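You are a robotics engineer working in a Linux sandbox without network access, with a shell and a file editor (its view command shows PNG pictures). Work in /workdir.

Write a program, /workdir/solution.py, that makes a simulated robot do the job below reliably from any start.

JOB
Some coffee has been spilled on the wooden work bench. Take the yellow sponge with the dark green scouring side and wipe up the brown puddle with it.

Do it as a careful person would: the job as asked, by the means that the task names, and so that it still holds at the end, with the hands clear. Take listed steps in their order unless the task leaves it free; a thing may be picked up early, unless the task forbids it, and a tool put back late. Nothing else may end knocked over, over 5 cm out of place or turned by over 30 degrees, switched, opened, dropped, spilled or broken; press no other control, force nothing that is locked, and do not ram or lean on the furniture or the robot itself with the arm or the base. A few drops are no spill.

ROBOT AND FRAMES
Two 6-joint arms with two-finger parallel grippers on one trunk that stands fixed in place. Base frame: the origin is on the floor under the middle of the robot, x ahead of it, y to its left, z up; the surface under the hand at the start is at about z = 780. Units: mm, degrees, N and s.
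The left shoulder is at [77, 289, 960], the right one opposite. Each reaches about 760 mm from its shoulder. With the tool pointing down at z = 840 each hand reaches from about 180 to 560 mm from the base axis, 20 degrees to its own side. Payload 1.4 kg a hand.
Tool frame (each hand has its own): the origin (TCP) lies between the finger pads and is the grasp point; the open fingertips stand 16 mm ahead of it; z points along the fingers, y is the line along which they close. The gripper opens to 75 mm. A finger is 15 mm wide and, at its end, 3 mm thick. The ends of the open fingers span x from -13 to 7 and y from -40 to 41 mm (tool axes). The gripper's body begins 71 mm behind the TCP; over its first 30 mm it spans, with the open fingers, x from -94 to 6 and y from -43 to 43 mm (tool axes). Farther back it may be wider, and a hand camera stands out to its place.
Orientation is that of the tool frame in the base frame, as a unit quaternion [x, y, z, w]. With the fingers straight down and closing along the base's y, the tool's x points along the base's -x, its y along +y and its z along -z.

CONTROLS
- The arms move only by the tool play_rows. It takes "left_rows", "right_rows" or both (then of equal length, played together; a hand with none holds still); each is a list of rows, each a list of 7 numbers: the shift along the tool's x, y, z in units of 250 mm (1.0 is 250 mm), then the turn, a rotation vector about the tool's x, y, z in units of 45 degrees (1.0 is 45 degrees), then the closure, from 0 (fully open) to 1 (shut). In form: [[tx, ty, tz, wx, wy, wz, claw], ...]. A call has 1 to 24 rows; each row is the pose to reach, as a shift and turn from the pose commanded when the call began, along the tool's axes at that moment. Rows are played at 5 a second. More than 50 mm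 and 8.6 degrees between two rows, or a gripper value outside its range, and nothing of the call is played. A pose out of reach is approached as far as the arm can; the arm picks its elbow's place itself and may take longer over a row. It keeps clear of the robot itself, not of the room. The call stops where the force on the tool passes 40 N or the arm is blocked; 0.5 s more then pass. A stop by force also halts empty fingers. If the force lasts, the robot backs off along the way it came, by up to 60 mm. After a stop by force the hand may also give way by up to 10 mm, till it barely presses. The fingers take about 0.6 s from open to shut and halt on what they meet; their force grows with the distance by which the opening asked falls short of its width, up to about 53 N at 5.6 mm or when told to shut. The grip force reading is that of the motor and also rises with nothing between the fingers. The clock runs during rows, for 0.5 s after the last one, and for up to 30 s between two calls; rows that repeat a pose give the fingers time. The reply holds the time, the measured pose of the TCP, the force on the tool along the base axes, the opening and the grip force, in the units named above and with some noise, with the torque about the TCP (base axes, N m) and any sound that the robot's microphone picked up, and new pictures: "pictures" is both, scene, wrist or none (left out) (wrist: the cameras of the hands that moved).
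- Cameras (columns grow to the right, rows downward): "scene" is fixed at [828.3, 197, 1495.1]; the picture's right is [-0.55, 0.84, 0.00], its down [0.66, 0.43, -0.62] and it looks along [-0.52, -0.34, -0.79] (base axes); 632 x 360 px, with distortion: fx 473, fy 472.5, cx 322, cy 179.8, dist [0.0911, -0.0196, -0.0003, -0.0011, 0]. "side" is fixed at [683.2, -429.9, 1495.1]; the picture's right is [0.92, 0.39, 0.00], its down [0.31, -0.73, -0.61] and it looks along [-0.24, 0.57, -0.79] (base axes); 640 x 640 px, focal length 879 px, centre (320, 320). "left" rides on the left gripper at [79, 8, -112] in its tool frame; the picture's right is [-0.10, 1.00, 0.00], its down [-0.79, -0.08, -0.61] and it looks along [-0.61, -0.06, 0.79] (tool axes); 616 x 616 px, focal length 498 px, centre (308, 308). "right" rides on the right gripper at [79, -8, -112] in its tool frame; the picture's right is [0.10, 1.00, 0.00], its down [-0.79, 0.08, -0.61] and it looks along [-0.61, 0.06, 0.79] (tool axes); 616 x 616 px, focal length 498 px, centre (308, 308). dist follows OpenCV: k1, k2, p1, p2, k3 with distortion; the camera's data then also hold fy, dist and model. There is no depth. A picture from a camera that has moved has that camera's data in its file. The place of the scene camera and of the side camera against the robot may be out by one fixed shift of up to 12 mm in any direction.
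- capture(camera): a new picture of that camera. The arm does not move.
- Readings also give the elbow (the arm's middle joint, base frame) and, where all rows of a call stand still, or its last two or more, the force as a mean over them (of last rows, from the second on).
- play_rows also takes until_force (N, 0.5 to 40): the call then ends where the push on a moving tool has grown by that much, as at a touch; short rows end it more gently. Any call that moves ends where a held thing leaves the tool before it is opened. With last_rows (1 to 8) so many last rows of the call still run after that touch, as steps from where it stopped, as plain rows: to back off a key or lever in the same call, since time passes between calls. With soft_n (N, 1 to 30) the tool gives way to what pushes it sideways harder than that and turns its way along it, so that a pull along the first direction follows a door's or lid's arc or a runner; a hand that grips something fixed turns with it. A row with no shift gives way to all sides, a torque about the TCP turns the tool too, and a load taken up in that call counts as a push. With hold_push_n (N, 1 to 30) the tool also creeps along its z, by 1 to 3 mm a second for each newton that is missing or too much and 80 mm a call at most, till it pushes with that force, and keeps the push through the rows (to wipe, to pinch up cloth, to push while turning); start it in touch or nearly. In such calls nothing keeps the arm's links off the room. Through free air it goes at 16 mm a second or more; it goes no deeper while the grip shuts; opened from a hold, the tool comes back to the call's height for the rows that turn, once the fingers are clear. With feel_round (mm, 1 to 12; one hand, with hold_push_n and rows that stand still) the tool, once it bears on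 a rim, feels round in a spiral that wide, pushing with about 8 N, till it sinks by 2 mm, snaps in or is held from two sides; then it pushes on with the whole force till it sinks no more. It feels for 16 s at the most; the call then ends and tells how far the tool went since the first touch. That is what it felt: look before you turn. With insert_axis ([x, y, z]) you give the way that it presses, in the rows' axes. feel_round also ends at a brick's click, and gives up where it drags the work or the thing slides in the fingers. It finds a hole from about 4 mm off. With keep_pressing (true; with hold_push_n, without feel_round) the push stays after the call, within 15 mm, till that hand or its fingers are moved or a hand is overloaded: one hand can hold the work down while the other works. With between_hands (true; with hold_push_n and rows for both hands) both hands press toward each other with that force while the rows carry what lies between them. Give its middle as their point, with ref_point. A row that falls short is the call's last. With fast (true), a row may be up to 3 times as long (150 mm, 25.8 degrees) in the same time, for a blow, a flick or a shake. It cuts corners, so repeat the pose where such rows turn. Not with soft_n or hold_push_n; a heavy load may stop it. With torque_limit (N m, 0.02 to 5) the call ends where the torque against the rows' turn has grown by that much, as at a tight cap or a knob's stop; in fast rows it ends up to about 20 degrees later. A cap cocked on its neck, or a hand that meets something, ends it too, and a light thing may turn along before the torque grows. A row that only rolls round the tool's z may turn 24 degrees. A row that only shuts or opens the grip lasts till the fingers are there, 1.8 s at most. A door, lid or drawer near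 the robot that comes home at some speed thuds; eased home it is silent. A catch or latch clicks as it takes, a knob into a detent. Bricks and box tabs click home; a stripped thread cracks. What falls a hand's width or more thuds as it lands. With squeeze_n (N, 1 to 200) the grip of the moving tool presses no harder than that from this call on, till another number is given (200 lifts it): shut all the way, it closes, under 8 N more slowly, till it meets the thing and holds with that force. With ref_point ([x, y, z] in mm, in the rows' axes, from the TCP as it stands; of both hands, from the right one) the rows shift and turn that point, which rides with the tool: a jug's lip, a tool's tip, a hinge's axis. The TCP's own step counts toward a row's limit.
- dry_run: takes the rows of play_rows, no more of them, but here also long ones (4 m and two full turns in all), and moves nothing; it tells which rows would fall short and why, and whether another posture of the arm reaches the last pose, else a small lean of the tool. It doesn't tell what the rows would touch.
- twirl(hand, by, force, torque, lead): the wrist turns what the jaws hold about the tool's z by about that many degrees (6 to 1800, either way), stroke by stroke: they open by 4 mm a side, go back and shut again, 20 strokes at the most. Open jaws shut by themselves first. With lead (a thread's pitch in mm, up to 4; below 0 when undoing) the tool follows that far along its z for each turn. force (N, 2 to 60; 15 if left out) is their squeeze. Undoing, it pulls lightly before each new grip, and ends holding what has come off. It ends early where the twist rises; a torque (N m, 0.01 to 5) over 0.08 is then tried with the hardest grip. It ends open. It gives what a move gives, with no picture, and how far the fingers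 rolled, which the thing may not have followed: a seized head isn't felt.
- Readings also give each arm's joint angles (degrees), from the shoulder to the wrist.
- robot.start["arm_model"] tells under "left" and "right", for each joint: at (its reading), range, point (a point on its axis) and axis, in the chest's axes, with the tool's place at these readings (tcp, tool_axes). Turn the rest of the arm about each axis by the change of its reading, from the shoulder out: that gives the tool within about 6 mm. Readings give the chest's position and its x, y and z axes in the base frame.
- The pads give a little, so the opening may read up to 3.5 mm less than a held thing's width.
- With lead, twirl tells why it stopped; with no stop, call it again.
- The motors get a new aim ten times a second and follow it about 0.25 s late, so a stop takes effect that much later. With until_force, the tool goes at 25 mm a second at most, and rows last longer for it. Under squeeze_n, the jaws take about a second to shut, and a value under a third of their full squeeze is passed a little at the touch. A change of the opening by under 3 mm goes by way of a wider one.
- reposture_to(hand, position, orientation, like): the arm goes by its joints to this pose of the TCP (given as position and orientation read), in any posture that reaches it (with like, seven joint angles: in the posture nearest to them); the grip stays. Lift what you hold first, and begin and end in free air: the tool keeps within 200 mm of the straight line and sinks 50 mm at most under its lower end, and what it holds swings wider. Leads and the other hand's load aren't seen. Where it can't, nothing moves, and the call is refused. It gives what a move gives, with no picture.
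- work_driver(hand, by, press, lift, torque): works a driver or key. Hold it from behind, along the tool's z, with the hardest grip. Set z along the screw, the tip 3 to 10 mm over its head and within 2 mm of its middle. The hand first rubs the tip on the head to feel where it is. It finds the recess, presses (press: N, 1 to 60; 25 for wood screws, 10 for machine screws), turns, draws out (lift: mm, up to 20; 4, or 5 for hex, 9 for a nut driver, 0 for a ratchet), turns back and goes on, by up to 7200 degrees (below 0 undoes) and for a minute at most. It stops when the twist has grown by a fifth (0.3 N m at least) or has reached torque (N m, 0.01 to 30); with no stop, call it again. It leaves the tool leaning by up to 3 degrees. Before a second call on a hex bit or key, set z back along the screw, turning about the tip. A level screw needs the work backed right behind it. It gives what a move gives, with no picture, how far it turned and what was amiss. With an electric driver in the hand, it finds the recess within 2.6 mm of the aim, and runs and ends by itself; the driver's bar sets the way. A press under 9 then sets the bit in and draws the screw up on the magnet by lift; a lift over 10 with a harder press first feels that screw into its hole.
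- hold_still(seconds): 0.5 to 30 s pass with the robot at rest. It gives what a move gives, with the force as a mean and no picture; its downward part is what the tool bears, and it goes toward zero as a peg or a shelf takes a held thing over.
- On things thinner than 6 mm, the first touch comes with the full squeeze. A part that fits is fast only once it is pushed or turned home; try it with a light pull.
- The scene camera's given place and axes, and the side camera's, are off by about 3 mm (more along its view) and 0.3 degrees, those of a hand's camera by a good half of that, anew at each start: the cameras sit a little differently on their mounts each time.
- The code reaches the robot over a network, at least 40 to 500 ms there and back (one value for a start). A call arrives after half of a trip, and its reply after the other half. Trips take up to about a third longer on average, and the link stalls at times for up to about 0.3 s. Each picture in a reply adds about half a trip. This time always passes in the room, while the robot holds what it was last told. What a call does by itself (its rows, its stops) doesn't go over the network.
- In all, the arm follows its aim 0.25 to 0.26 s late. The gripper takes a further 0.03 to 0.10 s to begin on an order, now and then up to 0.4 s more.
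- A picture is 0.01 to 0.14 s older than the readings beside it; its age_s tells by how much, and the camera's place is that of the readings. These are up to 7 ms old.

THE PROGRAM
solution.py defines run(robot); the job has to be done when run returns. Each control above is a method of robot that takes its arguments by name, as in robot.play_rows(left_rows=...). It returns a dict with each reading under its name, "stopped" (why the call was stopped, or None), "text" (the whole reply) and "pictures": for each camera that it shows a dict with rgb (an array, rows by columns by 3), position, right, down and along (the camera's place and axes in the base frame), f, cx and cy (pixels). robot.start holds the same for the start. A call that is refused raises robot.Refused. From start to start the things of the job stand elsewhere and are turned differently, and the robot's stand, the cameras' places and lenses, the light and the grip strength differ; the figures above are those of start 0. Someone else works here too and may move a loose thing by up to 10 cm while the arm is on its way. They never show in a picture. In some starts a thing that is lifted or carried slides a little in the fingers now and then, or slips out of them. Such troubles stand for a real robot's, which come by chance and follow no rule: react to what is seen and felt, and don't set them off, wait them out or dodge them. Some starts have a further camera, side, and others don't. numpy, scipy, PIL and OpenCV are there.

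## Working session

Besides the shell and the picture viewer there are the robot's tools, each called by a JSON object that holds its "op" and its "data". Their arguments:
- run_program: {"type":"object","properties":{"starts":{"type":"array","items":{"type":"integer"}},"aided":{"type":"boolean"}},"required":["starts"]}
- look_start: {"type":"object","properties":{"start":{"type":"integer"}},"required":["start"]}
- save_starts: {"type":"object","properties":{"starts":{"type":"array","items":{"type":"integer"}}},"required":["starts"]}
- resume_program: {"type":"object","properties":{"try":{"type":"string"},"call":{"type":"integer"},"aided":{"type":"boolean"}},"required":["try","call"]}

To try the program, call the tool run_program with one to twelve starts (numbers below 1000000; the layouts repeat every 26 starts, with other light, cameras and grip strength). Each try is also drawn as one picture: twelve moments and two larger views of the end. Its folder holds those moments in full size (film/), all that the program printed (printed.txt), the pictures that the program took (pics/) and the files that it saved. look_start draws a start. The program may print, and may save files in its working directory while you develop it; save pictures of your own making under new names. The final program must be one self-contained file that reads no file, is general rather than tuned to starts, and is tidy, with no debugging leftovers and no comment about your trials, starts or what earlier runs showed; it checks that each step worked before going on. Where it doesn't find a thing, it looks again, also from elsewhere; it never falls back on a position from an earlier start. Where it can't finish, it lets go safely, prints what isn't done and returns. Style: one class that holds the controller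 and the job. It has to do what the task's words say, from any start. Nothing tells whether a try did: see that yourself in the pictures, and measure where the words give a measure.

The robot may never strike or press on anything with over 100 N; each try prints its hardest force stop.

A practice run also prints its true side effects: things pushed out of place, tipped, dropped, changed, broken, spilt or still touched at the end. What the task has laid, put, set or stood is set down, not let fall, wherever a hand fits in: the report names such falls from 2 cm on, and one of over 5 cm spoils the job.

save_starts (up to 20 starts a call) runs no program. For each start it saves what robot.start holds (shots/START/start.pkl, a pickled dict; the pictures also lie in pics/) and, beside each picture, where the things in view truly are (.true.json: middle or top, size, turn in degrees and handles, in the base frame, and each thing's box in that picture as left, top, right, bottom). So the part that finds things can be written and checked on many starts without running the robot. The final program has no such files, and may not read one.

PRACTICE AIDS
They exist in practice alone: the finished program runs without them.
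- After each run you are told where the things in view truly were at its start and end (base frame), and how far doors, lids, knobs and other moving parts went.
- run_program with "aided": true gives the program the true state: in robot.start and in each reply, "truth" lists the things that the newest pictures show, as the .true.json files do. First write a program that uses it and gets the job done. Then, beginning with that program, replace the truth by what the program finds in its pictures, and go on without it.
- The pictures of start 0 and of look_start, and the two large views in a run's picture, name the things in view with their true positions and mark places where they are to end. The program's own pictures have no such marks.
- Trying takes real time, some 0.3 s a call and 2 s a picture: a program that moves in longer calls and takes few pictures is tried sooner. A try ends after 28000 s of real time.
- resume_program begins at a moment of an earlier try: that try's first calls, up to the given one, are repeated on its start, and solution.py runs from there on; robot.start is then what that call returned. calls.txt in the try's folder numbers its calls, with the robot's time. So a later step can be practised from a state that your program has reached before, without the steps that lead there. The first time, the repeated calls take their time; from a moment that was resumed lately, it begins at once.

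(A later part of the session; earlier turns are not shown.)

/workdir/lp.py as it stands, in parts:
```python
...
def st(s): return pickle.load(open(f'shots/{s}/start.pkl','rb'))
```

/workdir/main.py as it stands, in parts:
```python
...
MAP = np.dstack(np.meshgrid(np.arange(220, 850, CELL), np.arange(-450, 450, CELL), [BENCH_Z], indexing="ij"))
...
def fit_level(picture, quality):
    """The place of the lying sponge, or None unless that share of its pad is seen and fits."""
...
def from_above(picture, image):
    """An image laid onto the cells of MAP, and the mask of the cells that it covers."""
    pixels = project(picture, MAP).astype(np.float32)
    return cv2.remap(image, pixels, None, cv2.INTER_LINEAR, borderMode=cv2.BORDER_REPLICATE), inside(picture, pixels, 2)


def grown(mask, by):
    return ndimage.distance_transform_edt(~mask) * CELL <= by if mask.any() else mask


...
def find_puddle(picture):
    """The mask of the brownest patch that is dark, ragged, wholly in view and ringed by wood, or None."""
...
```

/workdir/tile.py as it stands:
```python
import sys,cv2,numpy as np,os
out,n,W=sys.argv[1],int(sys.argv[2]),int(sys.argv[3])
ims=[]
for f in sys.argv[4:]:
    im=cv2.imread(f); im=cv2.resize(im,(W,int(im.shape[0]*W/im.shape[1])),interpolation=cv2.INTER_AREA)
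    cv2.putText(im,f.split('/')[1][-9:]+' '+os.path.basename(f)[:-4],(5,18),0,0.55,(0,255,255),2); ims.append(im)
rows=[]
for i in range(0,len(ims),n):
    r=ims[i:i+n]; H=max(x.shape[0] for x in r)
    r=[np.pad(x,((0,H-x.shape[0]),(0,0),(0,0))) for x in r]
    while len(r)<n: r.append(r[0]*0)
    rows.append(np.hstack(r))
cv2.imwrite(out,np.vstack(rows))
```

```bash
cd /workdir && cat build.sh devtools.py last.py t1.py t2.py t4.py lp.py; ls runs | tail -30
```

```text
#!/bin/bash
# usage: build.sh ['NOSIDE=True;PICS="both";STOP=20']
(cat main.py; echo; echo "NOSIDE=False;PICS=None;STOP=1e9"; echo "$1"; cat devtools.py) > solution.py


# ---- dev only
import pickle, time, traceback
np.set_printoptions(precision=1,suppress=True,linewidth=250)
def _f(v):
    if isinstance(v,Pose): return f'Pose({v.p} yaw {bearing(v.R[:,0]):.1f} tilt {np.degrees(np.arccos(np.clip(v.R[2,2],-1,1))):.1f})'
    if isinstance(v,Place): return f'Place({v.xy} {v.yaw:.1f})'
    if isinstance(v,(tuple,list)): return '('+', '.join(_f(x) for x in v)+')'
    if isinstance(v,dict): return 'pic'
    if isinstance(v,np.ndarray) and v.size>20: return f'mask({v.sum()*4} at {MAP[v].mean(0)[:2] if v.any() else 0})'
    if isinstance(v,(float,np.floating)): return f'{v:.1f}'
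    return str(v)[:40]
class Spy:
    def __init__(s,robot):
        s._r=robot; s.start=robot.start; s.Refused=robot.Refused; s.out=open('dbg.txt','w'); s.n=0; s.j=None
        if NOSIDE: s.start=dict(s.start,pictures={k:v for k,v in s.start['pictures'].items() if k!='side'})
    def say(s,*a): print(f'[{s.n}]',*a,file=s.out,flush=True)
    def __getattr__(s,name):
        def f(**kw):
            if PICS and name=='play_rows': kw['pictures']=PICS
            if s.n>=STOP: raise SystemError('stop')
            r=getattr(s._r,name)(**kw); s.n+=1
            t=[(x['centre'],x['top_z'],x.get('turn')) for x in r.get('truth',[]) if x['name']=='sponge'] if r['pictures'] else ''
            if name=='play_rows':
                h='left' if 'left_rows' in kw else 'right'; s.t=r['time']
                ex=[l for l in r['text'].split('\n') if not l.startswith(('time','left_','right_','chest','left joints','right joints')) and l.strip()]
                s.say('   ',h[0],len(kw[h+'_rows']),'t',r['time'],np.array(r[h+'_position'])+s.j.shift[h],'F',r[h+'_force'],'gap',r[h+'_finger_gap'],r[h+'_grip_force'],r['stopped'] or '',*[e[:160] for e in ex],*t)
            else: s.say('   ',name,kw,*t)
            return r
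        return f
def run(robot):
    spy=Spy(robot); ev=[]
    def trace(owner,name):
        fn=owner[name] if isinstance(owner,dict) else getattr(owner,name)
        def g(*a,**k):
            r=fn(*a,**k); extra=''
            if name=='calibrate': extra=f'shift {j.shift[j.hand]} twist {Rotation.from_matrix(j.twist[j.hand]).as_rotvec(degrees=True)}'
            if name=='fit_free' and r is not None: extra=f'tcp in sponge {r.R.T@(j.tool().p-r.p)}'
            if name=='survey': cv2.imwrite(f'clutter{spy.n:03d}.png',(j.clutter[::-1,::-1]*255).astype(np.uint8))
            spy.say(name,'' if name in('calibrate','fit_free','find_traces') else _f(a),'->',_f(r),extra)
            if name in EVENTS: ev.append(f'{name}'+(f'={r}' if r is not None else '')+(a[0][0] if name=='work_with' else ''))
            return r
        if isinstance(owner,dict): owner[name]=g
        else: setattr(owner,name,g)
    EVENTS='work_with look_closely grasp draw_nearer wipe carry_home coffee_left bench_is_clean right_it'.split()
    j=spy.j=Wiper(spy)
    for n in EVENTS+'survey calibrate plan_grip plan_press plan_place plan_strokes hover release'.split():
        if hasattr(j,n): trace(j,n)
    for n in 'fit_level fit_free find_puddle find_traces'.split(): trace(globals(),n)
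    try: j.run()
    except SystemError: pass
    print(*ev,'| calls',spy.n,'t',spy.t)
# last.py OUT ncols run... : first scene zone, last scene zone (contrast stretched), last hand close-up
from main import *
from lp import *
import glob,sys
ims=[]; n=int(sys.argv[2]); S=2000//n//3
for run in sys.argv[3:]:
    F=sorted(glob.glob(f'{run}/pics/*_scene.png')); pud=find_puddle(lp(F[0])); i,j=np.argwhere(pud).mean(0).astype(int); t=[]
    for f in (F[0],F[-1]):
        p=lp(f); i0=max(i-50,0); im=from_above(p,against_wood(p))[0][i0:i0+200,j-100:j+100,::-1][::-1,::-1]*[95,135,180]
        t.append(cv2.resize(np.clip(im,0,255).astype(np.uint8),(S,S),interpolation=cv2.INTER_CUBIC))
    H=sorted(glob.glob(f'{run}/pics/*_left.png')+glob.glob(f'{run}/pics/*_right.png'))
    im=cv2.imread(H[-1])[40:400,128:488]; t.append(cv2.resize((255*(im/255.)**0.7).astype(np.uint8),(S,S),interpolation=cv2.INTER_AREA))
    im=np.hstack(t); cv2.putText(im,run.split('/')[1],(5,18),0,0.6,(0,255,255),2); im[:,-3:]=0; ims.append(im)
while len(ims)%n: ims.append(ims[0]*0)
cv2.imwrite(sys.argv[1],np.vstack([np.hstack(ims[i:i+n]) for i in range(0,len(ims),n)]))
from main import *
from lp import *
import glob,time,types
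np.set_printoptions(precision=1,suppress=True,linewidth=250)
ims=[]
def draw(im,pl,col):
    c=(np.array([[1,1],[1,-1],[-1,-1],[-1,1]])*SPONGE[:2]/2)@turn('z',pl.yaw)[:2,:2].T+pl.xy
    cv2.polylines(im,[((c-MAP[0,0,:2])/CELL)[:,::-1].round().astype(np.int32)],True,col,1)
for s in range(40):
    d=st(s); j=Wiper(types.SimpleNamespace(start=d)); p=d['pictures']['scene']; t=time.time()
    pud={c:find_puddle(q) for c,q in d['pictures'].items()}; pl={c:fit_level(q,0.8 if c in('scene','side') else 0.5) for c,q in d['pictures'].items()}
    j.puddle=pud['scene']; place=pl['scene']
    bare=find_bare_wood(p,place); j.clutter=blur((~bare|grown(j.puddle,10)).astype(np.float32),3)
    ease = {hand: (np.clip(j.plan_grip(hand, place)[1], 0, 15), j.plan_press(hand, place, place)[1]) for hand in SIDE}
    j.hand=max(ease,key=ease.get); g,sl=j.plan_grip(j.hand,place)
    im=from_above(p,p['rgb'])[0][...,::-1].copy(); im[...,0]=np.maximum(im[...,0],j.clutter*160); draw(im,place,(0,255,0)); ex=''
    if sl<3:
        goal=j.plan_place(place,Grip(0,36,2),30,True); draw(im,goal,(0,255,255)); ex=(goal.xy-place.xy,goal.yaw-place.yaw,np.array(j.plan_press(j.hand,place,goal)[0]),j.plan_press(j.hand,place,goal)[1].round()); g,_=j.plan_grip(j.hand,goal)
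    j.grip=g; cs=j.plan_strokes()
    for c in cs: draw(im,c,(255,255,255))
    print(s,[None if m is None else int(m.sum()*4) for m in pud.values()],[int(v is not None) for v in pl.values()],j.hand,np.array(g),sl.round(),'wipe',round(cs[0].yaw),min(j.slack(j.hand,tool_pose(c,g,WIPE)) for c in cs).round(),*ex,round(time.time()-t,1))
    im=im[::-1,::-1][20:300,110:390].copy(); cv2.putText(im,f'{s}{j.hand[0]}',(5,20),0,0.7,(255,255,255),2); ims.append(im)
ims+=[ims[0]*0]*2
cv2.imwrite('pics/pl_a.png',np.vstack([np.hstack(ims[i:i+7]) for i in range(0,42,7)]))
from main import *
from lp import *
np.set_printoptions(precision=2,suppress=True,linewidth=250)
good=[]
for s in range(40):
    d=st(s)
    for c,p in d['pictures'].items():
        light,red,yel=bench_colours(p); border=grown(np.isnan(light),4)
        for patch in patches(ndimage.binary_closing(red > 0.2, iterations=2), 500):
            _, (l, w), _ = cv2.minAreaRect(np.argwhere(patch).astype(np.float32)); xy=MAP[patch].mean(0)[:2]
            ring=grown(patch,16)&~grown(patch,6); woody=np.mean((np.abs(red[ring])<0.15)&(np.abs(yel[ring])<0.25))
            v=np.array([patch.sum()*4,patch.sum()/((l+1)*(w+1)),np.median(light[patch]),np.median(red[patch]),np.median(yel[patch]),woody])
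            if 300<xy[0]<520 and -150<xy[1]<60: good.append(v)
            elif v[2]<-0.55 and not border[patch].any(): print(s,c,xy,v)
print(np.nanpercentile(good,[0,5,25,50,95,100],axis=0))
from main import *
from lp import *
import sys,glob
ims=[]
for f in sys.argv[2:]:
    p=lp(f); e=pad_outline(p); im=(255*(p['rgb'][...,::-1]/255.)**0.7).astype(np.uint8).copy()
    if e is not None:
        for q in e: cv2.circle(im,tuple(q.round().astype(int)),2,(0,0,255),-1)
    cv2.putText(im,f[5:],(5,20),0,0.6,(0,255,255),2); ims.append(cv2.resize(im,(480,480),interpolation=cv2.INTER_AREA))
while len(ims)%4: ims.append(ims[0]*0)
cv2.imwrite(sys.argv[1],np.vstack([np.hstack(ims[i:i+4]) for i in range(0,len(ims),4)]))
import json,cv2,numpy as np,pickle
def lp(f):
    d={k:(np.array(v) if isinstance(v,list) else v) for k,v in json.load(open(f[:-4]+'.json')).items()}
    d['rgb']=cv2.imread(f)[...,::-1].copy(); return d
def st(s): return pickle.load(open(f'shots/{s}/start.pkl','rb'))
004_start18
005_start16
005_start18
006_start19
006_start24
007_start19
007_start24
008_start0
008_start13
008_start16
008_start19
009_start19
010_start15
010_start2
010_start23
010_start24
010_start4
010_start8
011_start15
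011_start2
011_start24
011_start8
012_start53
012_start55
012_start57
012_start58
012_start59
012_start61
012_start62
012_start63
```

```bash
cd /workdir && sed -n 328,452p main.py
```

```text
    return traces if traces.any() or np.mean(red[puddle] > -0.2) > 0.9 else None


def find_bare_wood(picture, sponge):
    """The mask of the cells that show plain wood, or only the sponge at its place."""
    _, red, yellow = bench_colours(picture)
    grey, seen = from_above(picture, blur(np.log(against_wood(picture)[..., :2].mean(2) + 0.15), 0.6))
    rough = blur(np.abs(blur(grey, 0.5) - blur(grey, 1.5)), 2.5)
    wood = wood_coloured(red, yellow)
    bare = wood & (rough < 2.5 * np.percentile(rough[wood], 35))
    things = patches(blur(bare.astype(np.float32), 2.5) < 0.5, 1200)
    top = top_of(sponge)
    body = np.r_[PAD, PAD * LEVEL - SPONGE * UP] @ top.R.T + top.p
    outline = np.zeros(picture["rgb"].shape[:2], np.uint8)
    cv2.fillConvexPoly(outline, hull(project(picture, body)).round().astype(np.int32), 1)
    return ~np.any(things, axis=0) | grown((from_above(picture, outline)[0] > 0) & seen, 12)


def clutter_under(clutter, place):
    """The share of the sponge's footprint that meets the clutter, for one place or an array of them."""
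    footprint = np.c_[tuple(combinations(np.linspace(-0.5, 0.5, 7), np.linspace(-0.5, 0.5, 5)))] * SPONGE[:2]
    points = footprint @ turn("z", -place.yaw)[..., :2, :2] + place.xy[..., None, :]
    cells = np.moveaxis((points - MAP[0, 0, :2]) / CELL, -1, 0)
    return ndimage.map_coordinates(clutter, cells, order=0, cval=1.0).mean(-1)


class Wiper:
    """Controls the arms and does the job."""

    def __init__(self, robot):
        self.robot = robot
        self.now = robot.start
        self.rest = {hand: self.read(hand) for hand in SIDE}
        self.aim = dict(self.rest)
        self.gap = dict.fromkeys(SIDE, FULL_GAP)
        self.shift = {hand: np.zeros(3) for hand in SIDE}
        self.twist = {hand: np.eye(3) for hand in SIDE}
        self.mount = {hand: self.find_mount(hand) for hand in SIDE}
        self.hand = "right"
        self.puddle = self.clutter = self.home = self.grip = None

    # ------------------------------------------------------------ where the hands truly are

    def read(self, hand):
        return Pose(np.array(self.now[hand + "_position"], float),
                    Rotation.from_quat(self.now[hand + "_orientation"]).as_matrix())

    def find_mount(self, hand):
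        """How far the hand's camera sits off its stated place, judged by where it sees the open fingers."""
        picture, tool = self.now["pictures"][hand], self.read(hand)
        shade = blur(np.log(picture["rgb"][..., 0].astype(np.float32) + 8), 1.2)
        steps = np.arange(-6, 6.1, 0.25)
        shifts = np.c_[tuple(combinations(steps, steps))] @ np.array([picture["right"], picture["down"]])
        contrast = 0
        for start, end in np.r_[FINGER_EDGES, FINGER_EDGES * [1, -1, 1]]:
            u, v = project(picture, np.linspace(start, end, 14) @ tool.R.T + tool.p - shifts[:, None]).T
            left, right = (ndimage.map_coordinates(shade, [v, u + du], order=1) for du in (-1.5, 1.5))
            contrast += np.tanh(np.abs(left - right)).mean(0)
        return tool.R.T @ shifts[contrast.argmax()]

    def skew(self, hand, pose):
        """The turn from the read axes to the true ones; it swings round with the arm."""
        plane = arm_plane(hand, pose)
        return plane @ self.twist[hand] @ plane.swapaxes(-1, -2)

    def as_read(self, hand, pose):
        return Pose(pose.p - self.shift[hand], self.skew(hand, pose).swapaxes(-1, -2) @ pose.R)

    def tool(self):
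        """The true pose of the working hand."""
        read = self.read(self.hand)
        return Pose(read.p + self.shift[self.hand], self.skew(self.hand, read) @ read.R)

    def calibrate(self, seen, place):
        """Correct the working hand's readings so that the pad it has seen lies level at place."""
        top, read, tool = top_of(place), self.read(self.hand), self.tool()
        fix, plane = top.R @ seen.R.T, arm_plane(self.hand, read)
        self.shift[self.hand] = top.p + fix @ (tool.p - seen.p) - read.p
        self.twist[self.hand] = plane.T @ fix @ tool.R @ read.R.T @ plane

    def slack(self, hand, *poses):
        return np.min([arm_slack(hand, self.as_read(hand, pose)) for pose in poses], axis=0)

    # ------------------------------------------------------------ moving

    def command(self, hand, goal, step, dwell=0):
        """Send a hand straight to a pose as read. Tells whether all of the way was played."""
        poses = line(self.aim[hand], goal, step) + [goal] * dwell
        for first in range(0, len(poses), 24):
            part, aim = poses[first:first + 24], self.aim[hand]
            rows = [np.r_[aim.R.T @ (p - aim.p) / 250, Rotation.from_matrix(aim.R.T @ R).as_rotvec(degrees=True) / 45,
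                          1 - self.gap[hand] / FULL_GAP].tolist() for p, R in part]
            self.now = self.robot.play_rows(**{hand + "_rows": rows}, pictures="none")
            if self.now["stopped"] or "out of reach" in self.now["text"]:
                self.aim[hand] = self.read(hand)
                return False
            self.aim[hand] = part[-1]
        return True

    def move(self, pose, step=30):
        return self.command(self.hand, self.as_read(self.hand, pose), step)

    def nudge(self, by, step=8):
        aim = self.aim[self.hand]
        return self.command(self.hand, Pose(aim.p + by, aim.R), step)

    def close_in(self, pose, directions, tolerance):
        """The soft arm lags, so aim farther by what is still missing along these directions."""
        for _ in range(3):
            missing = (pose.p - self.tool().p) * directions
            lead = (self.aim[self.hand].p + self.shift[self.hand] + missing - pose.p) * directions
            if np.linalg.norm(missing) < tolerance or np.linalg.norm(lead) > 50 or not self.nudge(missing):
                break

    def set_gap(self, gap):
        self.gap[self.hand] = gap
        for _ in range(3):
            self.command(self.hand, self.aim[self.hand], 8, dwell=2)
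            if abs(self.now[self.hand + "_finger_gap"] - gap) < 3:
                break

    def rise(self):
        """Lift the working hand straight up, clear of the things on the bench."""
        tool = self.tool()
        if tool.p[2] < PAD_Z + 50:
```

```bash
cd /workdir && cat runs/012_start57/dbg.txt | cut -c1-260 | head -90; cat runs/012_start57/printed.txt
```

```text
[1]     capture {'camera': 'scene'}
[1] find_puddle (pic) -> mask(4572 at [ 463.9 -109.4]) 
[1] fit_level (pic, 0.5) -> Place([625.7 -62. ] 11.8) 
[1] survey () -> Place([625.7 -62. ] 11.8) 
[1] plan_grip (left, Place([625.7 -62. ] 11.8)) -> ((0, 42, 16), -54.9) 
[1] plan_press (left, Place([625.7 -62. ] 11.8), Place([625.7 -62. ] 11.8)) -> ((-44.4, 45, 14), 9.3) 
[1] plan_grip (right, Place([625.7 -62. ] 11.8)) -> ((0, 42, 2), 29.9) 
[1] plan_press (right, Place([625.7 -62. ] 11.8), Place([625.7 -62. ] 11.8)) -> ((-14.0, 39, 2), 20.4) 
[2]     l 9 t 3.0 [277.6 400.7 999.9] F [-4.6, -3.0, -3.3] gap 75.1 0.0 
[2] work_with (right) -> None 
[3]     r 9 t 5.5 [ 530.9 -104.1  922.2] F [-6.7, -4.0, -1.3] gap 75.1 0.1 
[4]     capture {'camera': 'right'}
[4] fit_free  -> Pose([620.3 -34.5 829.3] yaw 13.5 tilt 3.8) tcp in sponge [-97.2 -44.4 100.2]
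[5]     capture {'camera': 'scene'}
[5] fit_level (pic, 0.8) -> None 
[5] calibrate  -> None shift [  8.7 -21.3 -10. ] twist [-0.7  3.7 -1.7]
[5] look_closely (Place([625.7 -62. ] 11.8)) -> True 
[5] plan_grip (right, Place([625.7 -62. ] 11.8)) -> ((0, 39, 2), 29.7) 
[6]     r 5 t 8.1 [605.8 -67.7 873.2] F [-7.0, -5.2, 0.7] gap 75.1 0.0 
[7]     capture {'camera': 'right'}
[7] fit_free  -> Pose([622.2 -62.4 816.9] yaw 11.7 tilt 0.5) tcp in sponge [-17.1  -2.4  56.3]
[7] calibrate  -> None shift [  8.9 -21.7 -14.9] twist [-0.2  3.7 -1.7]
[8]     r 2 t 9.6 [620.8 -62.  849.5] F [-8.7, -4.2, -0.6] gap 75.1 0.1 
[9]     capture {'camera': 'right'}
[9] fit_free  -> Pose([622.7 -62.8 812. ] yaw 11.7 tilt 0.1) tcp in sponge [-1.7  1.1 37.5]
[9] calibrate  -> None shift [  8.9 -21.7 -14.9] twist [-0.2  3.8 -1.7]
[9] hover (Place([625.7 -62. ] 11.8), (0, 39, 2), 1.5) -> Place([622.7 -62.8] 11.7) 
[10]     r 6 t 11.9 [622.5 -61.3 810.1] F [0.2, 0.3, 2.0] gap 75.1 0.1 
[11]     r 1 t 12.9 [622.4 -62.7 802.8] F [-3.8, -1.7, 2.1] gap 75.1 0.0 
[12]     r 1 t 13.8 [621.9 -61.4 803. ] F [0.8, 0.0, 1.0] gap 75.1 0.1 
[13]     capture {'camera': 'right'}
[13] fit_free  -> Pose([622.1 -62.5 811.3] yaw 11.7 tilt 0.4) tcp in sponge [ 0.1  1.1 -8.3]
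[14]     r 3 t 16.7 [622.9 -61.6 803.3] F [-5.3, -2.4, 0.5] gap 49.1 0.1 
[15]     r 3 t 18.2 [622.5 -61.4 803.2] F [-4.7, -1.7, 0.8] gap 75.0 0.0 
[16]     r 8 t 20.6 [621.4 -62.2 871. ] F [-4.7, -2.7, -3.2] gap 75.0 0.1 
[16] release () -> None 
[16] grasp (Place([625.7 -62. ] 11.8), (0, 39, 2)) -> False 
[17]     r 9 t 23.1 [ 337.3 -245.6  952.2] F [6.0, 2.1, 1.3] gap 75.0 0.0 
[18]     l 9 t 25.8 [265.4  64.8 968.8] F [-4.6, 6.1, -3.2] gap 75.1 0.1 
[19]     capture {'camera': 'scene'}
[19] fit_level (pic, 0.5) -> Place([626.4 -60.7] 11.4) 
[19] survey () -> Place([626.4 -60.7] 11.4) 
[19] plan_grip (left, Place([626.4 -60.7] 11.4)) -> ((0, 42, 16), -53.8) 
[19] plan_press (left, Place([626.4 -60.7] 11.4), Place([626.4 -60.7] 11.4)) -> ((-43.9, 45, 14), 9.3) 
[19] plan_grip (right, Place([626.4 -60.7] 11.4)) -> ((0, 39, 2), 27.2) 
[19] plan_press (right, Place([626.4 -60.7] 11.4), Place([626.4 -60.7] 11.4)) -> ((-18.5, 39, 2), 26.0) 
[20]     l 9 t 28.8 [278.4 400.7 999.1] F [-3.2, -2.3, -2.1] gap 75.1 0.1 
[20] work_with (right) -> None 
[21]     r 9 t 31.4 [ 532.7 -102.3  923.6] F [-9.6, -4.3, -3.9] gap 75.0 0.1 
[22]     capture {'camera': 'right'}
[22] fit_free  -> Pose([625.  -59.7 808.7] yaw 12.0 tilt 0.5) tcp in sponge [-99.8 -21.8 114.5]
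[23]     capture {'camera': 'scene'}
[23] fit_level (pic, 0.8) -> None 
[23] calibrate  -> None shift [  9.1 -21.3 -12. ] twist [-0.6  3.5 -2.3]
[23] look_closely (Place([626.4 -60.7] 11.4)) -> True 
[23] plan_grip (right, Place([626.4 -60.7] 11.4)) -> ((0, 39, 2), 27.5) 
[24]     r 5 t 33.9 [604.6 -67.8 868.2] F [0.7, -0.3, 0.0] gap 75.0 0.1 
[25]     capture {'camera': 'right'}
[25] fit_free  -> Pose([623.8 -61.  815. ] yaw 11.3 tilt 0.4) tcp in sponge [-19.8  -3.3  53.2]
[25] calibrate  -> None shift [  9.5 -21.5 -15. ] twist [-0.2  3.8 -2.3]
[26]     r 2 t 35.4 [620.9 -61.6 848.8] F [-11.4, -5.6, 0.0] gap 75.0 0.0 
[27]     capture {'camera': 'right'}
[27] fit_free  -> Pose([623.7 -61.4 812. ] yaw 11.2 tilt 0.1) tcp in sponge [-2.7  0.2 36.8]
[27] calibrate  -> None shift [  9.5 -21.6 -15. ] twist [-0.1  3.8 -2.3]
[27] hover (Place([626.4 -60.7] 11.4), (0, 39, 2), 1.5) -> Place([623.7 -61.4] 11.2) 
[28]     r 6 t 37.8 [625.2 -59.8 811.4] F [1.1, 0.3, 1.6] gap 75.0 0.1 
[29]     r 1 t 38.7 [623.9 -60.4 802.3] F [-6.6, -3.5, 1.1] gap 75.0 0.0 
[30]     r 1 t 39.6 [624.  -60.3 802.9] F [-0.1, -0.2, 1.4] gap 75.0 0.0 
[31]     capture {'camera': 'right'}
[31] fit_free  -> Pose([623.4 -61.  811.4] yaw 11.3 tilt 0.4) tcp in sponge [ 0.7  0.6 -8.5]
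[32]     r 3 t 42.5 [625.6 -60.  804.6] F [7.2, 4.6, 0.7] gap 52.6 3.9 stopped in row 3 (right hand): the held thing left the tool; the commanded pose is now the measured one stopped in row 3 (right hand): the held thing left the tool; the commanded pose is no
[33]     r 3 t 43.4 [626.1 -61.5 804.3] F [-2.9, -1.3, 0.7] gap 50.3 11.6 stopped in row 1 (right hand): the held thing left the tool; the commanded pose is now the measured one stopped in row 1 (right hand): the held thing left the tool; the commanded pose is
[33] grasp (Place([626.4 -60.7] 11.4), (0, 39, 2)) -> True 
[33] plan_strokes () -> (Place([ 432.8 -118.6] 55.3), Place([464.1 -73.4] 55.3), Place([501.7 -99.4] 55.3), Place([ 470.4 -144.6] 55.3)) 
[34]     r 5 t 45.7 [623.9 -61.  841.7] F [5.7, 2.3, -1.4] gap 46.7 5.7 
[35]     r 2 t 47.4 [623.  -61.8 848.1] F [-1.4, -1.2, -1.6] gap 47.1 5.8 
[36]     r 11 t 51.0 [ 432.4 -118.7  848. ] F [6.2, 2.7, -0.5] gap 49.2 9.2 
[37]     r 8 t 52.0 [ 429.5 -120.4  844.4] F [-6.0, -0.8, 0.0] gap 52.7 3.8 stopped in row 2 (right hand): the held thing left the tool; the commanded pose is now the measured one stopped in row 2 (right hand): the held thing left the tool; the commanded pose 
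[38]     r 7 t 54.7 [ 436.3 -117.3  800.4] F [-3.0, -0.6, 3.5] gap 52.4 4.7 
[39]     r 1 t 56.2 [ 435.9 -117.3  799.9] F [2.3, 1.4, 2.0] gap 48.1 5.6 
[40]     r 1 t 57.2 [ 436.5 -116.5  802.3] F [-2.2, -0.9, 0.7] gap 49.8 5.2 stopped in row 1 (right hand): the held thing left the tool; the commanded pose is now the measured one stopped in row 1 (right hand): the held thing left the tool; the commanded pose 
[41]     r 7 t 59.4 [465.4 -78.2 799. ] F [-5.0, -4.0, 4.1] gap 49.8 5.2 
[42]     r 7 t 61.5 [ 443.6 -110.   800.9] F [3.9, 3.5, 0.7] gap 49.8 5.5 
[43]     r 2 t 62.6 [ 432.5 -121.   800.7] F [3.6, 3.5, 0.5] gap 49.8 5.6 
[44]     r 7 t 64.8 [ 463.6 -137.4  797.8] F [-5.8, 0.6, 3.3] gap 49.8 5.2 
[45]     r 2 t 65.9 [ 472.2 -145.4  798.5] F [-7.5, 1.0, 3.9] gap 49.8 5.1 
[46]     r 8 t 68.3 [ 503.5 -106.1  798.6] F [-7.5, -5.0, 4.2] gap 49.8 5.7 
[47]     r 1 t 69.2 [ 503.1 -103.4  798.7] F [-4.8, -4.5, 4.1] gap 49.8 5.6 
[48]     r 6 t 71.3 [481.5 -76.5 800.7] F [3.8, -0.9, 0.6] gap 49.8 5.6 
[49]     r 3 t 72.6 [462.3 -71.7 801.3] F [7.2, 0.1, -0.2] gap 49.8 5.5 
The coffee is wiped up and the sponge lies on the bench again.
work_withr look_closely=True grasp=False work_withr look_closely=True grasp=True wipe=True carry_home=True coffee_left=False coffee_left=False bench_is_clean=True | calls 98 t 155.2
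```

```bash
cd /workdir && head -20 runs/012_start57/calls.txt | cut -c1-200; grep -h -B1 -A1 "grasp (" runs/01[0-2]*/dbg.txt | grep gap | cut -c1-150; ls; cat ed.py
```

```text
1 0.2 s capture
2 3.0 s play_rows
3 5.5 s play_rows
4 5.8 s capture
5 6.2 s capture
6 8.1 s play_rows
7 8.3 s capture
8 9.6 s play_rows
9 9.8 s capture
10 11.9 s play_rows
11 12.9 s play_rows
12 13.8 s play_rows
13 14.1 s capture
14 16.7 s play_rows
15 18.2 s play_rows
16 20.6 s play_rows
17 23.1 s play_rows
18 25.8 s play_rows
19 26.1 s capture
20 28.8 s play_rows
[41]     l 3 t 43.9 [590.9  -6.2 803.2] F [1.1, -0.6, 2.0] gap 49.8 5.1 
[68]     r 3 t 85.7 [602.5 -80.8 805. ] F [-1.1, -0.2, 1.8] gap 49.8 5.4 
[171]     l 3 t 200.3 [587.3  47.4 884.3] F [-14.3, 4.1, -3.1] gap 74.9 0.1 
[193]     l 3 t 225.3 [588.7  44.9 806.1] F [-2.9, 0.6, -0.1] gap 51.9 3.1 stopped in row 2 (left hand): the held thing left the tool; the commanded p
[71]     l 3 t 90.7 [576.2 -43.8 804.1] F [2.5, -1.1, 1.3] gap 49.7 5.0 
[39]     l 3 t 45.4 [582.1 -31.2 804.7] F [-2.0, 1.6, 1.5] gap 49.5 5.1 
[68]     r 3 t 82.5 [588.7 -93.9 803.5] F [0.1, 1.4, 1.6] gap 50.1 5.2 
[39]     l 3 t 40.2 [578.7  52.8 807. ] F [-0.1, 1.0, 1.2] gap 49.6 4.8 stopped in row 3 (left hand): the held thing left the tool; the commanded pose
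[13]     l 3 t 11.7 [617.1  32.8 803.9] F [2.3, -0.8, 3.5] gap 50.1 5.4 
[21]     r 3 t 27.3 [628.6 -36.  802.7] F [-3.3, -0.6, 1.5] gap 50.2 5.9 
[17]     r 9 t 23.1 [ 337.3 -245.6  952.2] F [6.0, 2.1, 1.3] gap 75.0 0.0 
[33]     r 3 t 43.4 [626.1 -61.5 804.3] F [-2.9, -1.3, 0.7] gap 50.3 11.6 stopped in row 1 (right hand): the held thing left the tool; the commanded p
[15]     r 3 t 12.5 [535.3 -41.1 804.6] F [1.6, 0.5, 1.6] gap 50.0 5.6 
[19]     r 3 t 21.8 [536.  -46.  804.7] F [-2.1, -2.3, 2.0] gap 49.6 4.0 
[15]     l 3 t 14.6 [597.4  -0.9 805. ] F [0.6, 0.0, 0.8] gap 50.1 4.1 stopped in row 2 (left hand): the held thing left the tool; the commanded pose 
[13]     l 3 t 13.3 [559.5  22.9 804.6] F [0.1, 0.0, 1.9] gap 50.1 4.9 
[13]     r 3 t 13.0 [518.  -40.5 803.5] F [1.3, 1.1, 2.6] gap 50.1 5.6 
build.sh
cal.py
cal2.py
core.py
devbase.py
devtools.py
ed.py
exp0.py
exp1.py
exp2.py
fing.py
geo.py
kin.py
last.py
lp.py
m2.py
m3.py
main.py
mont.py
pics
pud0.py
runs
shots
solution.py
start0
summ.py
t1.py
t2.py
t3.py
t4.py
tile.py
v1.py
v2.py
vis0.py
zone.py
s=open('main.py').read()
def rep(a,b):
    global s
    assert a in s,a
    s=s.replace(a,b)
def block(a,b,new):
    global s
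    i=s.index(a); j=s.index(b,i); s=s[:i]+new+s[j:]
def save(): open('main.py','w').write(s)
```

```bash
cd /workdir && cp main.py main_v1.py && cat > solution.py <<'EOF'
def run(robot):
    def show(r): print(r['time'], r['right_position'], r['right_finger_gap'], r['right_grip_force'], r['stopped'], [(x['centre'],x.get('top_z'),x.get('turn'),x.get('size')) for x in r.get('truth',[]) if x['name']=='sponge'])
    c=1-49/75
    r=robot.play_rows(right_rows=[[0,0,0,0,0,0,c]]*1,pictures='both'); show(r)
    for k in range(3):
        r=robot.hold_still(seconds=0.5); show(r)
    robot.capture(camera='side')
    r=robot.play_rows(right_rows=[[0,0,0,0,0,0,1-44/75]]*2,pictures='both'); show(r)
EOF
```

```text
(no output)
```

{"op": "resume_program", "data": {"try": "012_start57", "call": 14, "aided": true}}

```text
start 57: the program ran to its end; ended at 24 s after 6 calls; force stops 0; side effects: sponge is still touched; sponge was laid on the spill, not wiped over it; picture: runs/013_start57/film.png
truly, at the start (base frame, mm): sponge middle [618.0, -50.0, 796.0]; sanding block middle [575.0, -205.0, 795.0], turned -28.0 degrees; printed cover middle [600.0, -330.0, 787.0], turned -98.0 degrees; printed bracket middle [575.0, -455.0, 793.0], turned -75.0 degrees; build plate middle [598.0, 150.0, 783.0], turned -90.0 degrees
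truly, at the end (base frame, mm): sponge middle [620.0, -48.0, 797.0]; sanding block middle [575.0, -205.0, 795.0], turned -28.0 degrees; bench scale tare button middle [788.0, -15.0, 799.0], slid to -0.0 (shut 0.0, open 2.0); build plate middle [598.0, 150.0, 783.0], turned -90.0 degrees; bench scale middle [874.0, 40.0, 789.0], turned -90.0 degrees; printed cover middle [600.0, -330.0, 787.0], turned -98.0 degrees; steel charging tray middle [920.0, -160.0, 791.0], turned -90.0 degrees; glue stick middle [814.0, 215.0, 828.0], turned -90.0 degrees; charger mode dial middle [810.0, -326.0, 808.0], turned to 0.0 degrees (shut 0.0, open 180.0); battery charger middle [880.0, -300.0, 807.0], turned -90.0 degrees; spray bottle middle [934.0, 240.0, 915.0], turned -150.0 degrees
truly, parts that move: bench scale tare button slides from 0 (shut) to 2 (open) mm: -0 at the start, -0 to -0 on the way, -0 at the end; charger start button slides from 0 (shut) to 2 (open) mm: -0 at the start, -0 to -0 on the way, -0 at the end; charger mode dial turns from 0 (shut) to 180 (open) degrees: 0 at the start, 0 to 0 on the way, 0 at the end
18.1 [614.2, -39.2, 818.5] 46.7 5.5 None [([619.0, -49.0, 797.0], 813.0, None, None)]
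19.6 [614.3, -39.2, 818.6] 47.7 6.0 None [([619.0, -49.0, 797.0], 813.0, None, None)]
20.8 [614.4, -39.1, 818.7] 47.2 5.7 None [([619.0, -49.0, 797.0], 813.0, None, None)]
22.1 [614.3, -39.3, 818.9] 41.0 9.0 None [([619.0, -49.0, 797.0], 813.0, None, None)]
23.7 [615.5, -39.3, 820.1] 45.0 5.6 stopped in row 2 (right hand): the held thing left the tool; the commanded pose is now the measured one [([620.0, -48.0, 797.0], 813.0, None, None)]
```

```bash
cd /workdir && ls runs/013_start57/pics/ && python tile.py pics/u1.png 3 600 runs/013_start57/pics/*right.png runs/013_start57/pics/*side.png; grep -h "gap" runs/012_start57/dbg.txt | sed -n 30,75p | cut -c1-140
```

```text
018_right.json
018_right.png
018_scene.json
018_scene.png
022_side.json
022_side.png
023_right.json
023_right.png
023_scene.json
023_scene.png
[42]     r 7 t 61.5 [ 443.6 -110.   800.9] F [3.9, 3.5, 0.7] gap 49.8 5.5 
[43]     r 2 t 62.6 [ 432.5 -121.   800.7] F [3.6, 3.5, 0.5] gap 49.8 5.6 
[44]     r 7 t 64.8 [ 463.6 -137.4  797.8] F [-5.8, 0.6, 3.3] gap 49.8 5.2 
[45]     r 2 t 65.9 [ 472.2 -145.4  798.5] F [-7.5, 1.0, 3.9] gap 49.8 5.1 
[46]     r 8 t 68.3 [ 503.5 -106.1  798.6] F [-7.5, -5.0, 4.2] gap 49.8 5.7 
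[47]     r 1 t 69.2 [ 503.1 -103.4  798.7] F [-4.8, -4.5, 4.1] gap 49.8 5.6 
[48]     r 6 t 71.3 [481.5 -76.5 800.7] F [3.8, -0.9, 0.6] gap 49.8 5.6 
[49]     r 3 t 72.6 [462.3 -71.7 801.3] F [7.2, 0.1, -0.2] gap 49.8 5.5 
[50]     r 8 t 75.0 [497.  -91.6 799.2] F [-6.1, -0.5, 3.1] gap 49.8 5.5 
[51]     r 2 t 76.1 [ 502.8 -101.3  799.8] F [-5.0, 0.3, 2.5] gap 49.8 5.3 
[52]     r 7 t 78.3 [ 481.3 -136.6  800.2] F [4.7, 2.7, 0.6] gap 49.8 5.7 
[53]     r 2 t 79.4 [ 469.3 -147.7  800.2] F [4.3, 2.1, -0.5] gap 49.8 5.6 
[54]     r 6 t 81.4 [ 450.2 -123.1  799.5] F [3.6, -0.4, 0.5] gap 49.8 4.9 
[55]     r 3 t 82.8 [ 430.3 -115.9  800.8] F [4.2, -0.3, -0.5] gap 49.8 5.6 
[56]     r 9 t 85.3 [463.9 -78.  798.1] F [-7.6, -6.2, 4.9] gap 49.8 4.8 
[57]     r 7 t 87.5 [ 443.1 -110.2  800.7] F [3.3, 3.5, 1.2] gap 49.8 5.9 
[58]     r 2 t 88.6 [ 432.7 -121.4  800.7] F [3.3, 3.0, 0.3] gap 49.8 5.3 
[59]     r 7 t 90.8 [ 464.6 -137.8  797.8] F [-5.2, 0.3, 1.4] gap 49.8 5.3 
[60]     r 2 t 92.0 [ 471.8 -145.4  798.3] F [-6.6, 1.8, 2.9] gap 49.8 5.1 
[61]     r 8 t 94.3 [ 503.6 -105.6  798.3] F [-3.9, -3.9, 5.3] gap 49.8 5.3 
[62]     r 1 t 95.3 [ 503.2 -103.2  798.6] F [-3.0, -4.1, 3.1] gap 49.8 5.3 
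[63]     r 6 t 97.2 [482.2 -77.1 800. ] F [4.3, 0.1, 2.2] gap 49.8 4.9 
[64]     r 3 t 98.6 [461.3 -70.2 801.2] F [5.6, 0.3, 0.4] gap 49.8 5.2 
[65]     r 1 t 99.5 [461.9 -72.  801.3] F [4.2, 2.9, 0.5] gap 49.8 5.3 
[66]     r 8 t 101.9 [497.4 -91.6 799. ] F [-7.4, -0.9, 2.1] gap 49.8 5.4 
[67]     r 2 t 103.0 [ 502.5 -100.4  799.6] F [-4.5, 1.1, 2.8] gap 49.8 5.0 
[68]     r 7 t 105.2 [ 480.7 -137.4  800.3] F [4.5, 3.2, 0.0] gap 49.8 5.3 
[69]     r 2 t 106.3 [ 470.4 -147.2  800. ] F [6.1, 2.3, 0.0] gap 49.8 5.3 
[70]     r 6 t 108.2 [ 449.4 -122.2  799.6] F [4.1, -1.5, 1.1] gap 49.8 5.5 
[71]     r 3 t 109.6 [ 432.1 -117.1  800.7] F [7.2, 1.0, 0.2] gap 49.8 5.6 
[72]     r 9 t 112.1 [464.1 -78.2 797.8] F [-7.5, -4.9, 5.9] gap 49.8 5.2 
[73]     r 7 t 114.3 [ 443.  -110.1  800.4] F [1.2, 1.9, 1.4] gap 49.8 5.0 
[74]     r 2 t 115.4 [ 432.8 -121.   800.6] F [2.5, 3.6, 0.9] gap 49.8 5.8 
[75]     r 7 t 117.6 [ 464.  -137.1  797.1] F [-2.1, -0.2, 2.7] gap 49.8 5.1 
[76]     r 2 t 118.8 [ 472.4 -145.4  798. ] F [-4.5, 1.1, 2.5] gap 49.8 4.9 
[77]     r 8 t 121.1 [ 503.3 -105.3  798.7] F [-4.4, -4.2, 3.2] gap 49.8 5.7 
[78]     r 1 t 122.1 [ 502.9 -104.   798.7] F [-1.6, -3.9, 3.4] gap 49.8 5.4 
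[79]     r 6 t 124.0 [482.3 -76.9 800.2] F [4.7, 0.7, 1.8] gap 49.8 5.1 
[80]     r 3 t 125.4 [461.1 -70.7 801.3] F [5.5, 1.3, 0.3] gap 49.8 4.8 
[81]     r 8 t 127.8 [497.3 -92.4 799.2] F [-7.0, -0.3, 3.2] gap 49.8 5.2 
[82]     r 2 t 128.9 [ 503.2 -100.9  799.9] F [-4.2, 0.1, 2.7] gap 49.8 5.2 
[83]     r 7 t 131.0 [ 481.9 -136.9  799.9] F [5.1, 2.3, 0.8] gap 49.8 5.9 
[84]     r 2 t 132.2 [ 470.  -147.6  800.1] F [4.3, 2.4, -0.2] gap 49.8 5.4 
[85]     r 6 t 134.1 [ 448.7 -122.5  799.5] F [4.6, -0.4, 0.9] gap 49.8 5.3 
[86]     r 3 t 135.5 [ 432.8 -116.4  800.7] F [4.8, -0.9, -1.3] gap 49.8 5.2 
[87]     r 7 t 137.6 [ 428.9 -118.8  842.6] F [0.5, -0.8, -3.5] gap 49.3 5.3 
```

View /workdir/pics/u1.png

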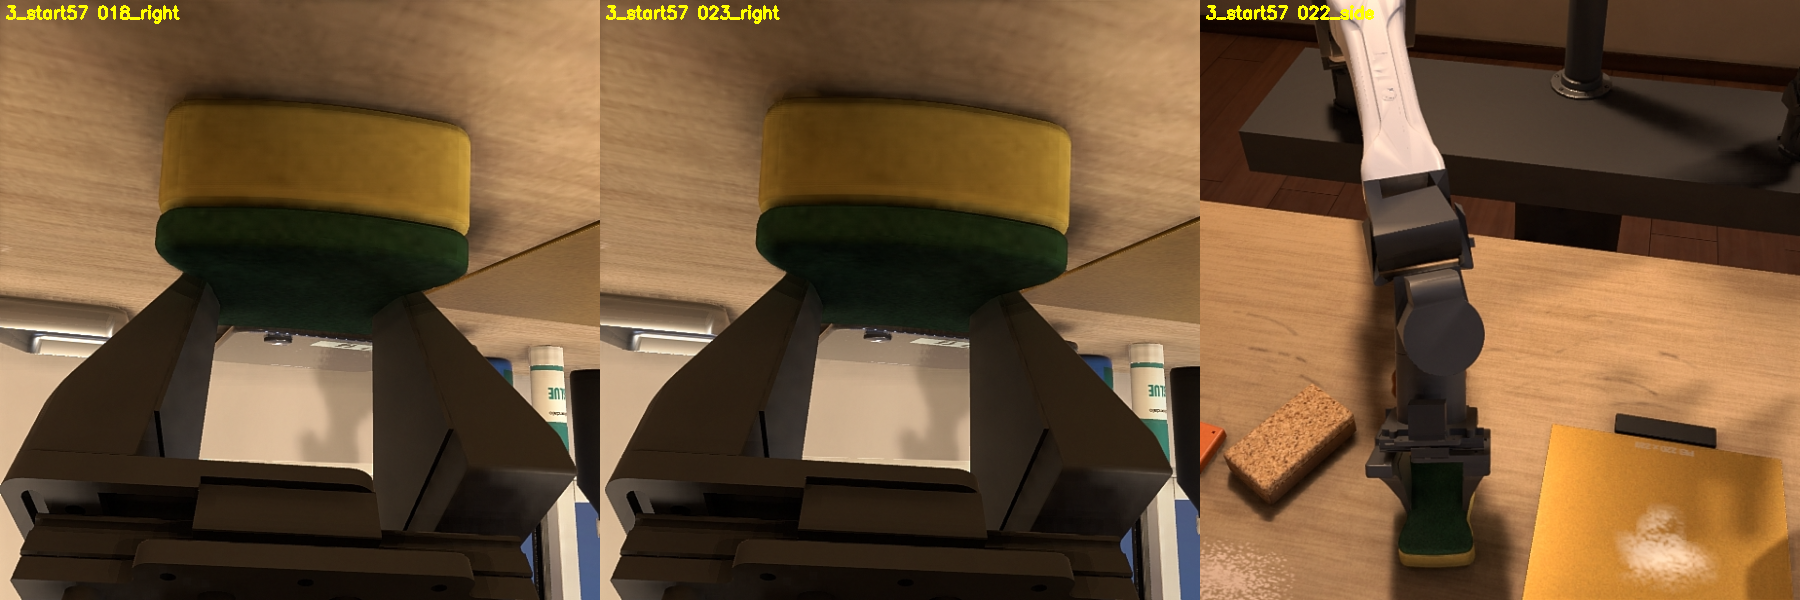

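{"op": "save_starts", "data": {"starts": [40,41,42,43,44,45,46,47,48,49,50,51,52,53,54,55,56,57,58,59]}}

```text
shots/40: start.pkl, pics/000_scene.true.json, pics/000_right.true.json, pics/000_left.true.json, pics/000_side.true.json
shots/41: start.pkl, pics/000_scene.true.json, pics/000_right.true.json, pics/000_left.true.json, pics/000_side.true.json
shots/42: start.pkl, pics/000_scene.true.json, pics/000_right.true.json, pics/000_left.true.json, pics/000_side.true.json
shots/43: start.pkl, pics/000_scene.true.json, pics/000_right.true.json, pics/000_left.true.json, pics/000_side.true.json
shots/44: start.pkl, pics/000_scene.true.json, pics/000_right.true.json, pics/000_left.true.json, pics/000_side.true.json
shots/45: start.pkl, pics/000_scene.true.json, pics/000_right.true.json, pics/000_left.true.json, pics/000_side.true.json
shots/46: start.pkl, pics/000_scene.true.json, pics/000_right.true.json, pics/000_left.true.json, pics/000_side.true.json
shots/47: start.pkl, pics/000_scene.true.json, pics/000_right.true.json, pics/000_left.true.json, pics/000_side.true.json
shots/48: start.pkl, pics/000_scene.true.json, pics/000_right.true.json, pics/000_left.true.json, pics/000_side.true.json
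shots/49: start.pkl, pics/000_scene.true.json, pics/000_right.true.json, pics/000_left.true.json, pics/000_side.true.json
shots/50: start.pkl, pics/000_scene.true.json, pics/000_right.true.json, pics/000_left.true.json, pics/000_side.true.json
shots/51: start.pkl, pics/000_scene.true.json, pics/000_right.true.json, pics/000_left.true.json, pics/000_side.true.json
shots/52: start.pkl, pics/000_scene.true.json, pics/000_right.true.json, pics/000_left.true.json, pics/000_side.true.json
shots/53: start.pkl, pics/000_scene.true.json, pics/000_right.true.json, pics/000_left.true.json, pics/000_side.true.json
shots/54: start.pkl, pics/000_scene.true.json, pics/000_right.true.json, pics/000_left.true.json, pics/000_side.true.json
shots/55: start.pkl, pics/000_scene.true.json, pics/000_right.true.json, pics/000_left.true.json, pics/000_side.true.json
shots/56: start.pkl, pics/000_scene.true.json, pics/000_right.true.json, pics/000_left.true.json, pics/000_side.true.json
shots/57: start.pkl, pics/000_scene.true.json, pics/000_right.true.json, pics/000_left.true.json, pics/000_side.true.json
shots/58: start.pkl, pics/000_scene.true.json, pics/000_right.true.json, pics/000_left.true.json, pics/000_side.true.json
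shots/59: start.pkl, pics/000_scene.true.json, pics/000_right.true.json, pics/000_left.true.json, pics/000_side.true.json
```

{"op": "save_starts", "data": {"starts": [60,61,62,63,64,65,66,67,68,69,70,71,72,73,74,75,76,77,78,79]}}

```text
shots/60: start.pkl, pics/000_scene.true.json, pics/000_right.true.json, pics/000_left.true.json, pics/000_side.true.json
shots/61: start.pkl, pics/000_scene.true.json, pics/000_right.true.json, pics/000_left.true.json, pics/000_side.true.json
shots/62: start.pkl, pics/000_scene.true.json, pics/000_right.true.json, pics/000_left.true.json, pics/000_side.true.json
shots/63: start.pkl, pics/000_scene.true.json, pics/000_right.true.json, pics/000_left.true.json, pics/000_side.true.json
shots/64: start.pkl, pics/000_scene.true.json, pics/000_right.true.json, pics/000_left.true.json, pics/000_side.true.json
shots/65: start.pkl, pics/000_scene.true.json, pics/000_right.true.json, pics/000_left.true.json, pics/000_side.true.json
shots/66: start.pkl, pics/000_scene.true.json, pics/000_right.true.json, pics/000_left.true.json, pics/000_side.true.json
shots/67: start.pkl, pics/000_scene.true.json, pics/000_right.true.json, pics/000_left.true.json, pics/000_side.true.json
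shots/68: start.pkl, pics/000_scene.true.json, pics/000_right.true.json, pics/000_left.true.json, pics/000_side.true.json
shots/69: start.pkl, pics/000_scene.true.json, pics/000_right.true.json, pics/000_left.true.json, pics/000_side.true.json
shots/70: start.pkl, pics/000_scene.true.json, pics/000_right.true.json, pics/000_left.true.json, pics/000_side.true.json
shots/71: start.pkl, pics/000_scene.true.json, pics/000_right.true.json, pics/000_left.true.json, pics/000_side.true.json
shots/72: start.pkl, pics/000_scene.true.json, pics/000_right.true.json, pics/000_left.true.json, pics/000_side.true.json
shots/73: start.pkl, pics/000_scene.true.json, pics/000_right.true.json, pics/000_left.true.json, pics/000_side.true.json
shots/74: start.pkl, pics/000_scene.true.json, pics/000_right.true.json, pics/000_left.true.json, pics/000_side.true.json
shots/75: start.pkl, pics/000_scene.true.json, pics/000_right.true.json, pics/000_left.true.json, pics/000_side.true.json
shots/76: start.pkl, pics/000_scene.true.json, pics/000_right.true.json, pics/000_left.true.json, pics/000_side.true.json
shots/77: start.pkl, pics/000_scene.true.json, pics/000_right.true.json, pics/000_left.true.json, pics/000_side.true.json
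shots/78: start.pkl, pics/000_scene.true.json, pics/000_right.true.json, pics/000_left.true.json, pics/000_side.true.json
shots/79: start.pkl, pics/000_scene.true.json, pics/000_right.true.json, pics/000_left.true.json, pics/000_side.true.json
```

{"op": "save_starts", "data": {"starts": [80,81,82,83,84,85,86,87,88,89,90,91,92,93,94,95,96,97,98,99]}}

```text
shots/80: start.pkl, pics/000_scene.true.json, pics/000_right.true.json, pics/000_left.true.json, pics/000_side.true.json
shots/81: start.pkl, pics/000_scene.true.json, pics/000_right.true.json, pics/000_left.true.json, pics/000_side.true.json
shots/82: start.pkl, pics/000_scene.true.json, pics/000_right.true.json, pics/000_left.true.json, pics/000_side.true.json
shots/83: start.pkl, pics/000_scene.true.json, pics/000_right.true.json, pics/000_left.true.json, pics/000_side.true.json
shots/84: start.pkl, pics/000_scene.true.json, pics/000_right.true.json, pics/000_left.true.json, pics/000_side.true.json
shots/85: start.pkl, pics/000_scene.true.json, pics/000_right.true.json, pics/000_left.true.json, pics/000_side.true.json
shots/86: start.pkl, pics/000_scene.true.json, pics/000_right.true.json, pics/000_left.true.json, pics/000_side.true.json
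shots/87: start.pkl, pics/000_scene.true.json, pics/000_right.true.json, pics/000_left.true.json, pics/000_side.true.json
shots/88: start.pkl, pics/000_scene.true.json, pics/000_right.true.json, pics/000_left.true.json, pics/000_side.true.json
shots/89: start.pkl, pics/000_scene.true.json, pics/000_right.true.json, pics/000_left.true.json, pics/000_side.true.json
shots/90: start.pkl, pics/000_scene.true.json, pics/000_right.true.json, pics/000_left.true.json, pics/000_side.true.json
shots/91: start.pkl, pics/000_scene.true.json, pics/000_right.true.json, pics/000_left.true.json, pics/000_side.true.json
shots/92: start.pkl, pics/000_scene.true.json, pics/000_right.true.json, pics/000_left.true.json, pics/000_side.true.json
shots/93: start.pkl, pics/000_scene.true.json, pics/000_right.true.json, pics/000_left.true.json, pics/000_side.true.json
shots/94: start.pkl, pics/000_scene.true.json, pics/000_right.true.json, pics/000_left.true.json, pics/000_side.true.json
shots/95: start.pkl, pics/000_scene.true.json, pics/000_right.true.json, pics/000_left.true.json, pics/000_side.true.json
shots/96: start.pkl, pics/000_scene.true.json, pics/000_right.true.json, pics/000_left.true.json, pics/000_side.true.json
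shots/97: start.pkl, pics/000_scene.true.json, pics/000_right.true.json, pics/000_left.true.json, pics/000_side.true.json
shots/98: start.pkl, pics/000_scene.true.json, pics/000_right.true.json, pics/000_left.true.json, pics/000_side.true.json
shots/99: start.pkl, pics/000_scene.true.json, pics/000_right.true.json, pics/000_left.true.json, pics/000_side.true.json
```

```bash
cd /workdir && cat > t5.py <<'EOF'
from main import *
from lp import *
from multiprocessing import Pool
import sys
def f(s):
    d=st(s); out=[]
    for c in ('scene','side'):
        p=d['pictures'][c]; m=find_puddle(p); pl=fit_level(p,0.8); pl5=fit_level(p,0.5)
        im=from_above(p,p['rgb'])[0][...,::-1].copy()
        if m is not None:
            cs,_=cv2.findContours(grown(m,4).astype(np.uint8),cv2.RETR_EXTERNAL,cv2.CHAIN_APPROX_NONE); cv2.drawContours(im,cs,-1,(0,255,0),1)
        im=im[30:170,125:285][::-1,::-1].copy(); cv2.putText(im,f'{s}',(3,14),0,0.5,(255,255,255) if m is not None else (0,0,255),2)
        out.append((None if m is None else (int(m.sum()*4),*MAP[m].mean(0)[:2].round()),(pl is not None)+(pl5 is not None),im))
    return out
cv2.setNumThreads(1)
R=Pool(4).map(f,range(100))
for s,r in enumerate(R):
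    a,b=r[0][0],r[1][0]
    if a is None or b is None or abs(a[0]-b[0])>0.15*a[0] or r[0][1]<2: print(s,a,b,r[0][1],r[1][1])
for k,c in enumerate(('scene','side')):
    cv2.imwrite(f'pics/{sys.argv[1]}_{c}.png',np.vstack([np.hstack([r[k][2] for r in R[i:i+10]]) for i in range(0,100,10)]))
EOF
nproc; time OMP_NUM_THREADS=1 python t5.py u2
```

```text
2
12 (3740, np.float64(409.0), np.float64(1.0)) (4584, np.float64(411.0), np.float64(-2.0)) 2 2
55 None (4700, np.float64(409.0), np.float64(-47.0)) 2 2
60 (4352, np.float64(350.0), np.float64(-6.0)) (4712, np.float64(352.0), np.float64(1.0)) 1 2
77 (4604, np.float64(458.0), np.float64(-105.0)) None 2 2
80 (3912, np.float64(410.0), np.float64(-3.0)) (4672, np.float64(412.0), np.float64(1.0)) 2 2
84 (4468, np.float64(409.0), np.float64(-94.0)) None 2 2
real	0m17.299s
user	0m28.710s
sys	0m3.296s
```

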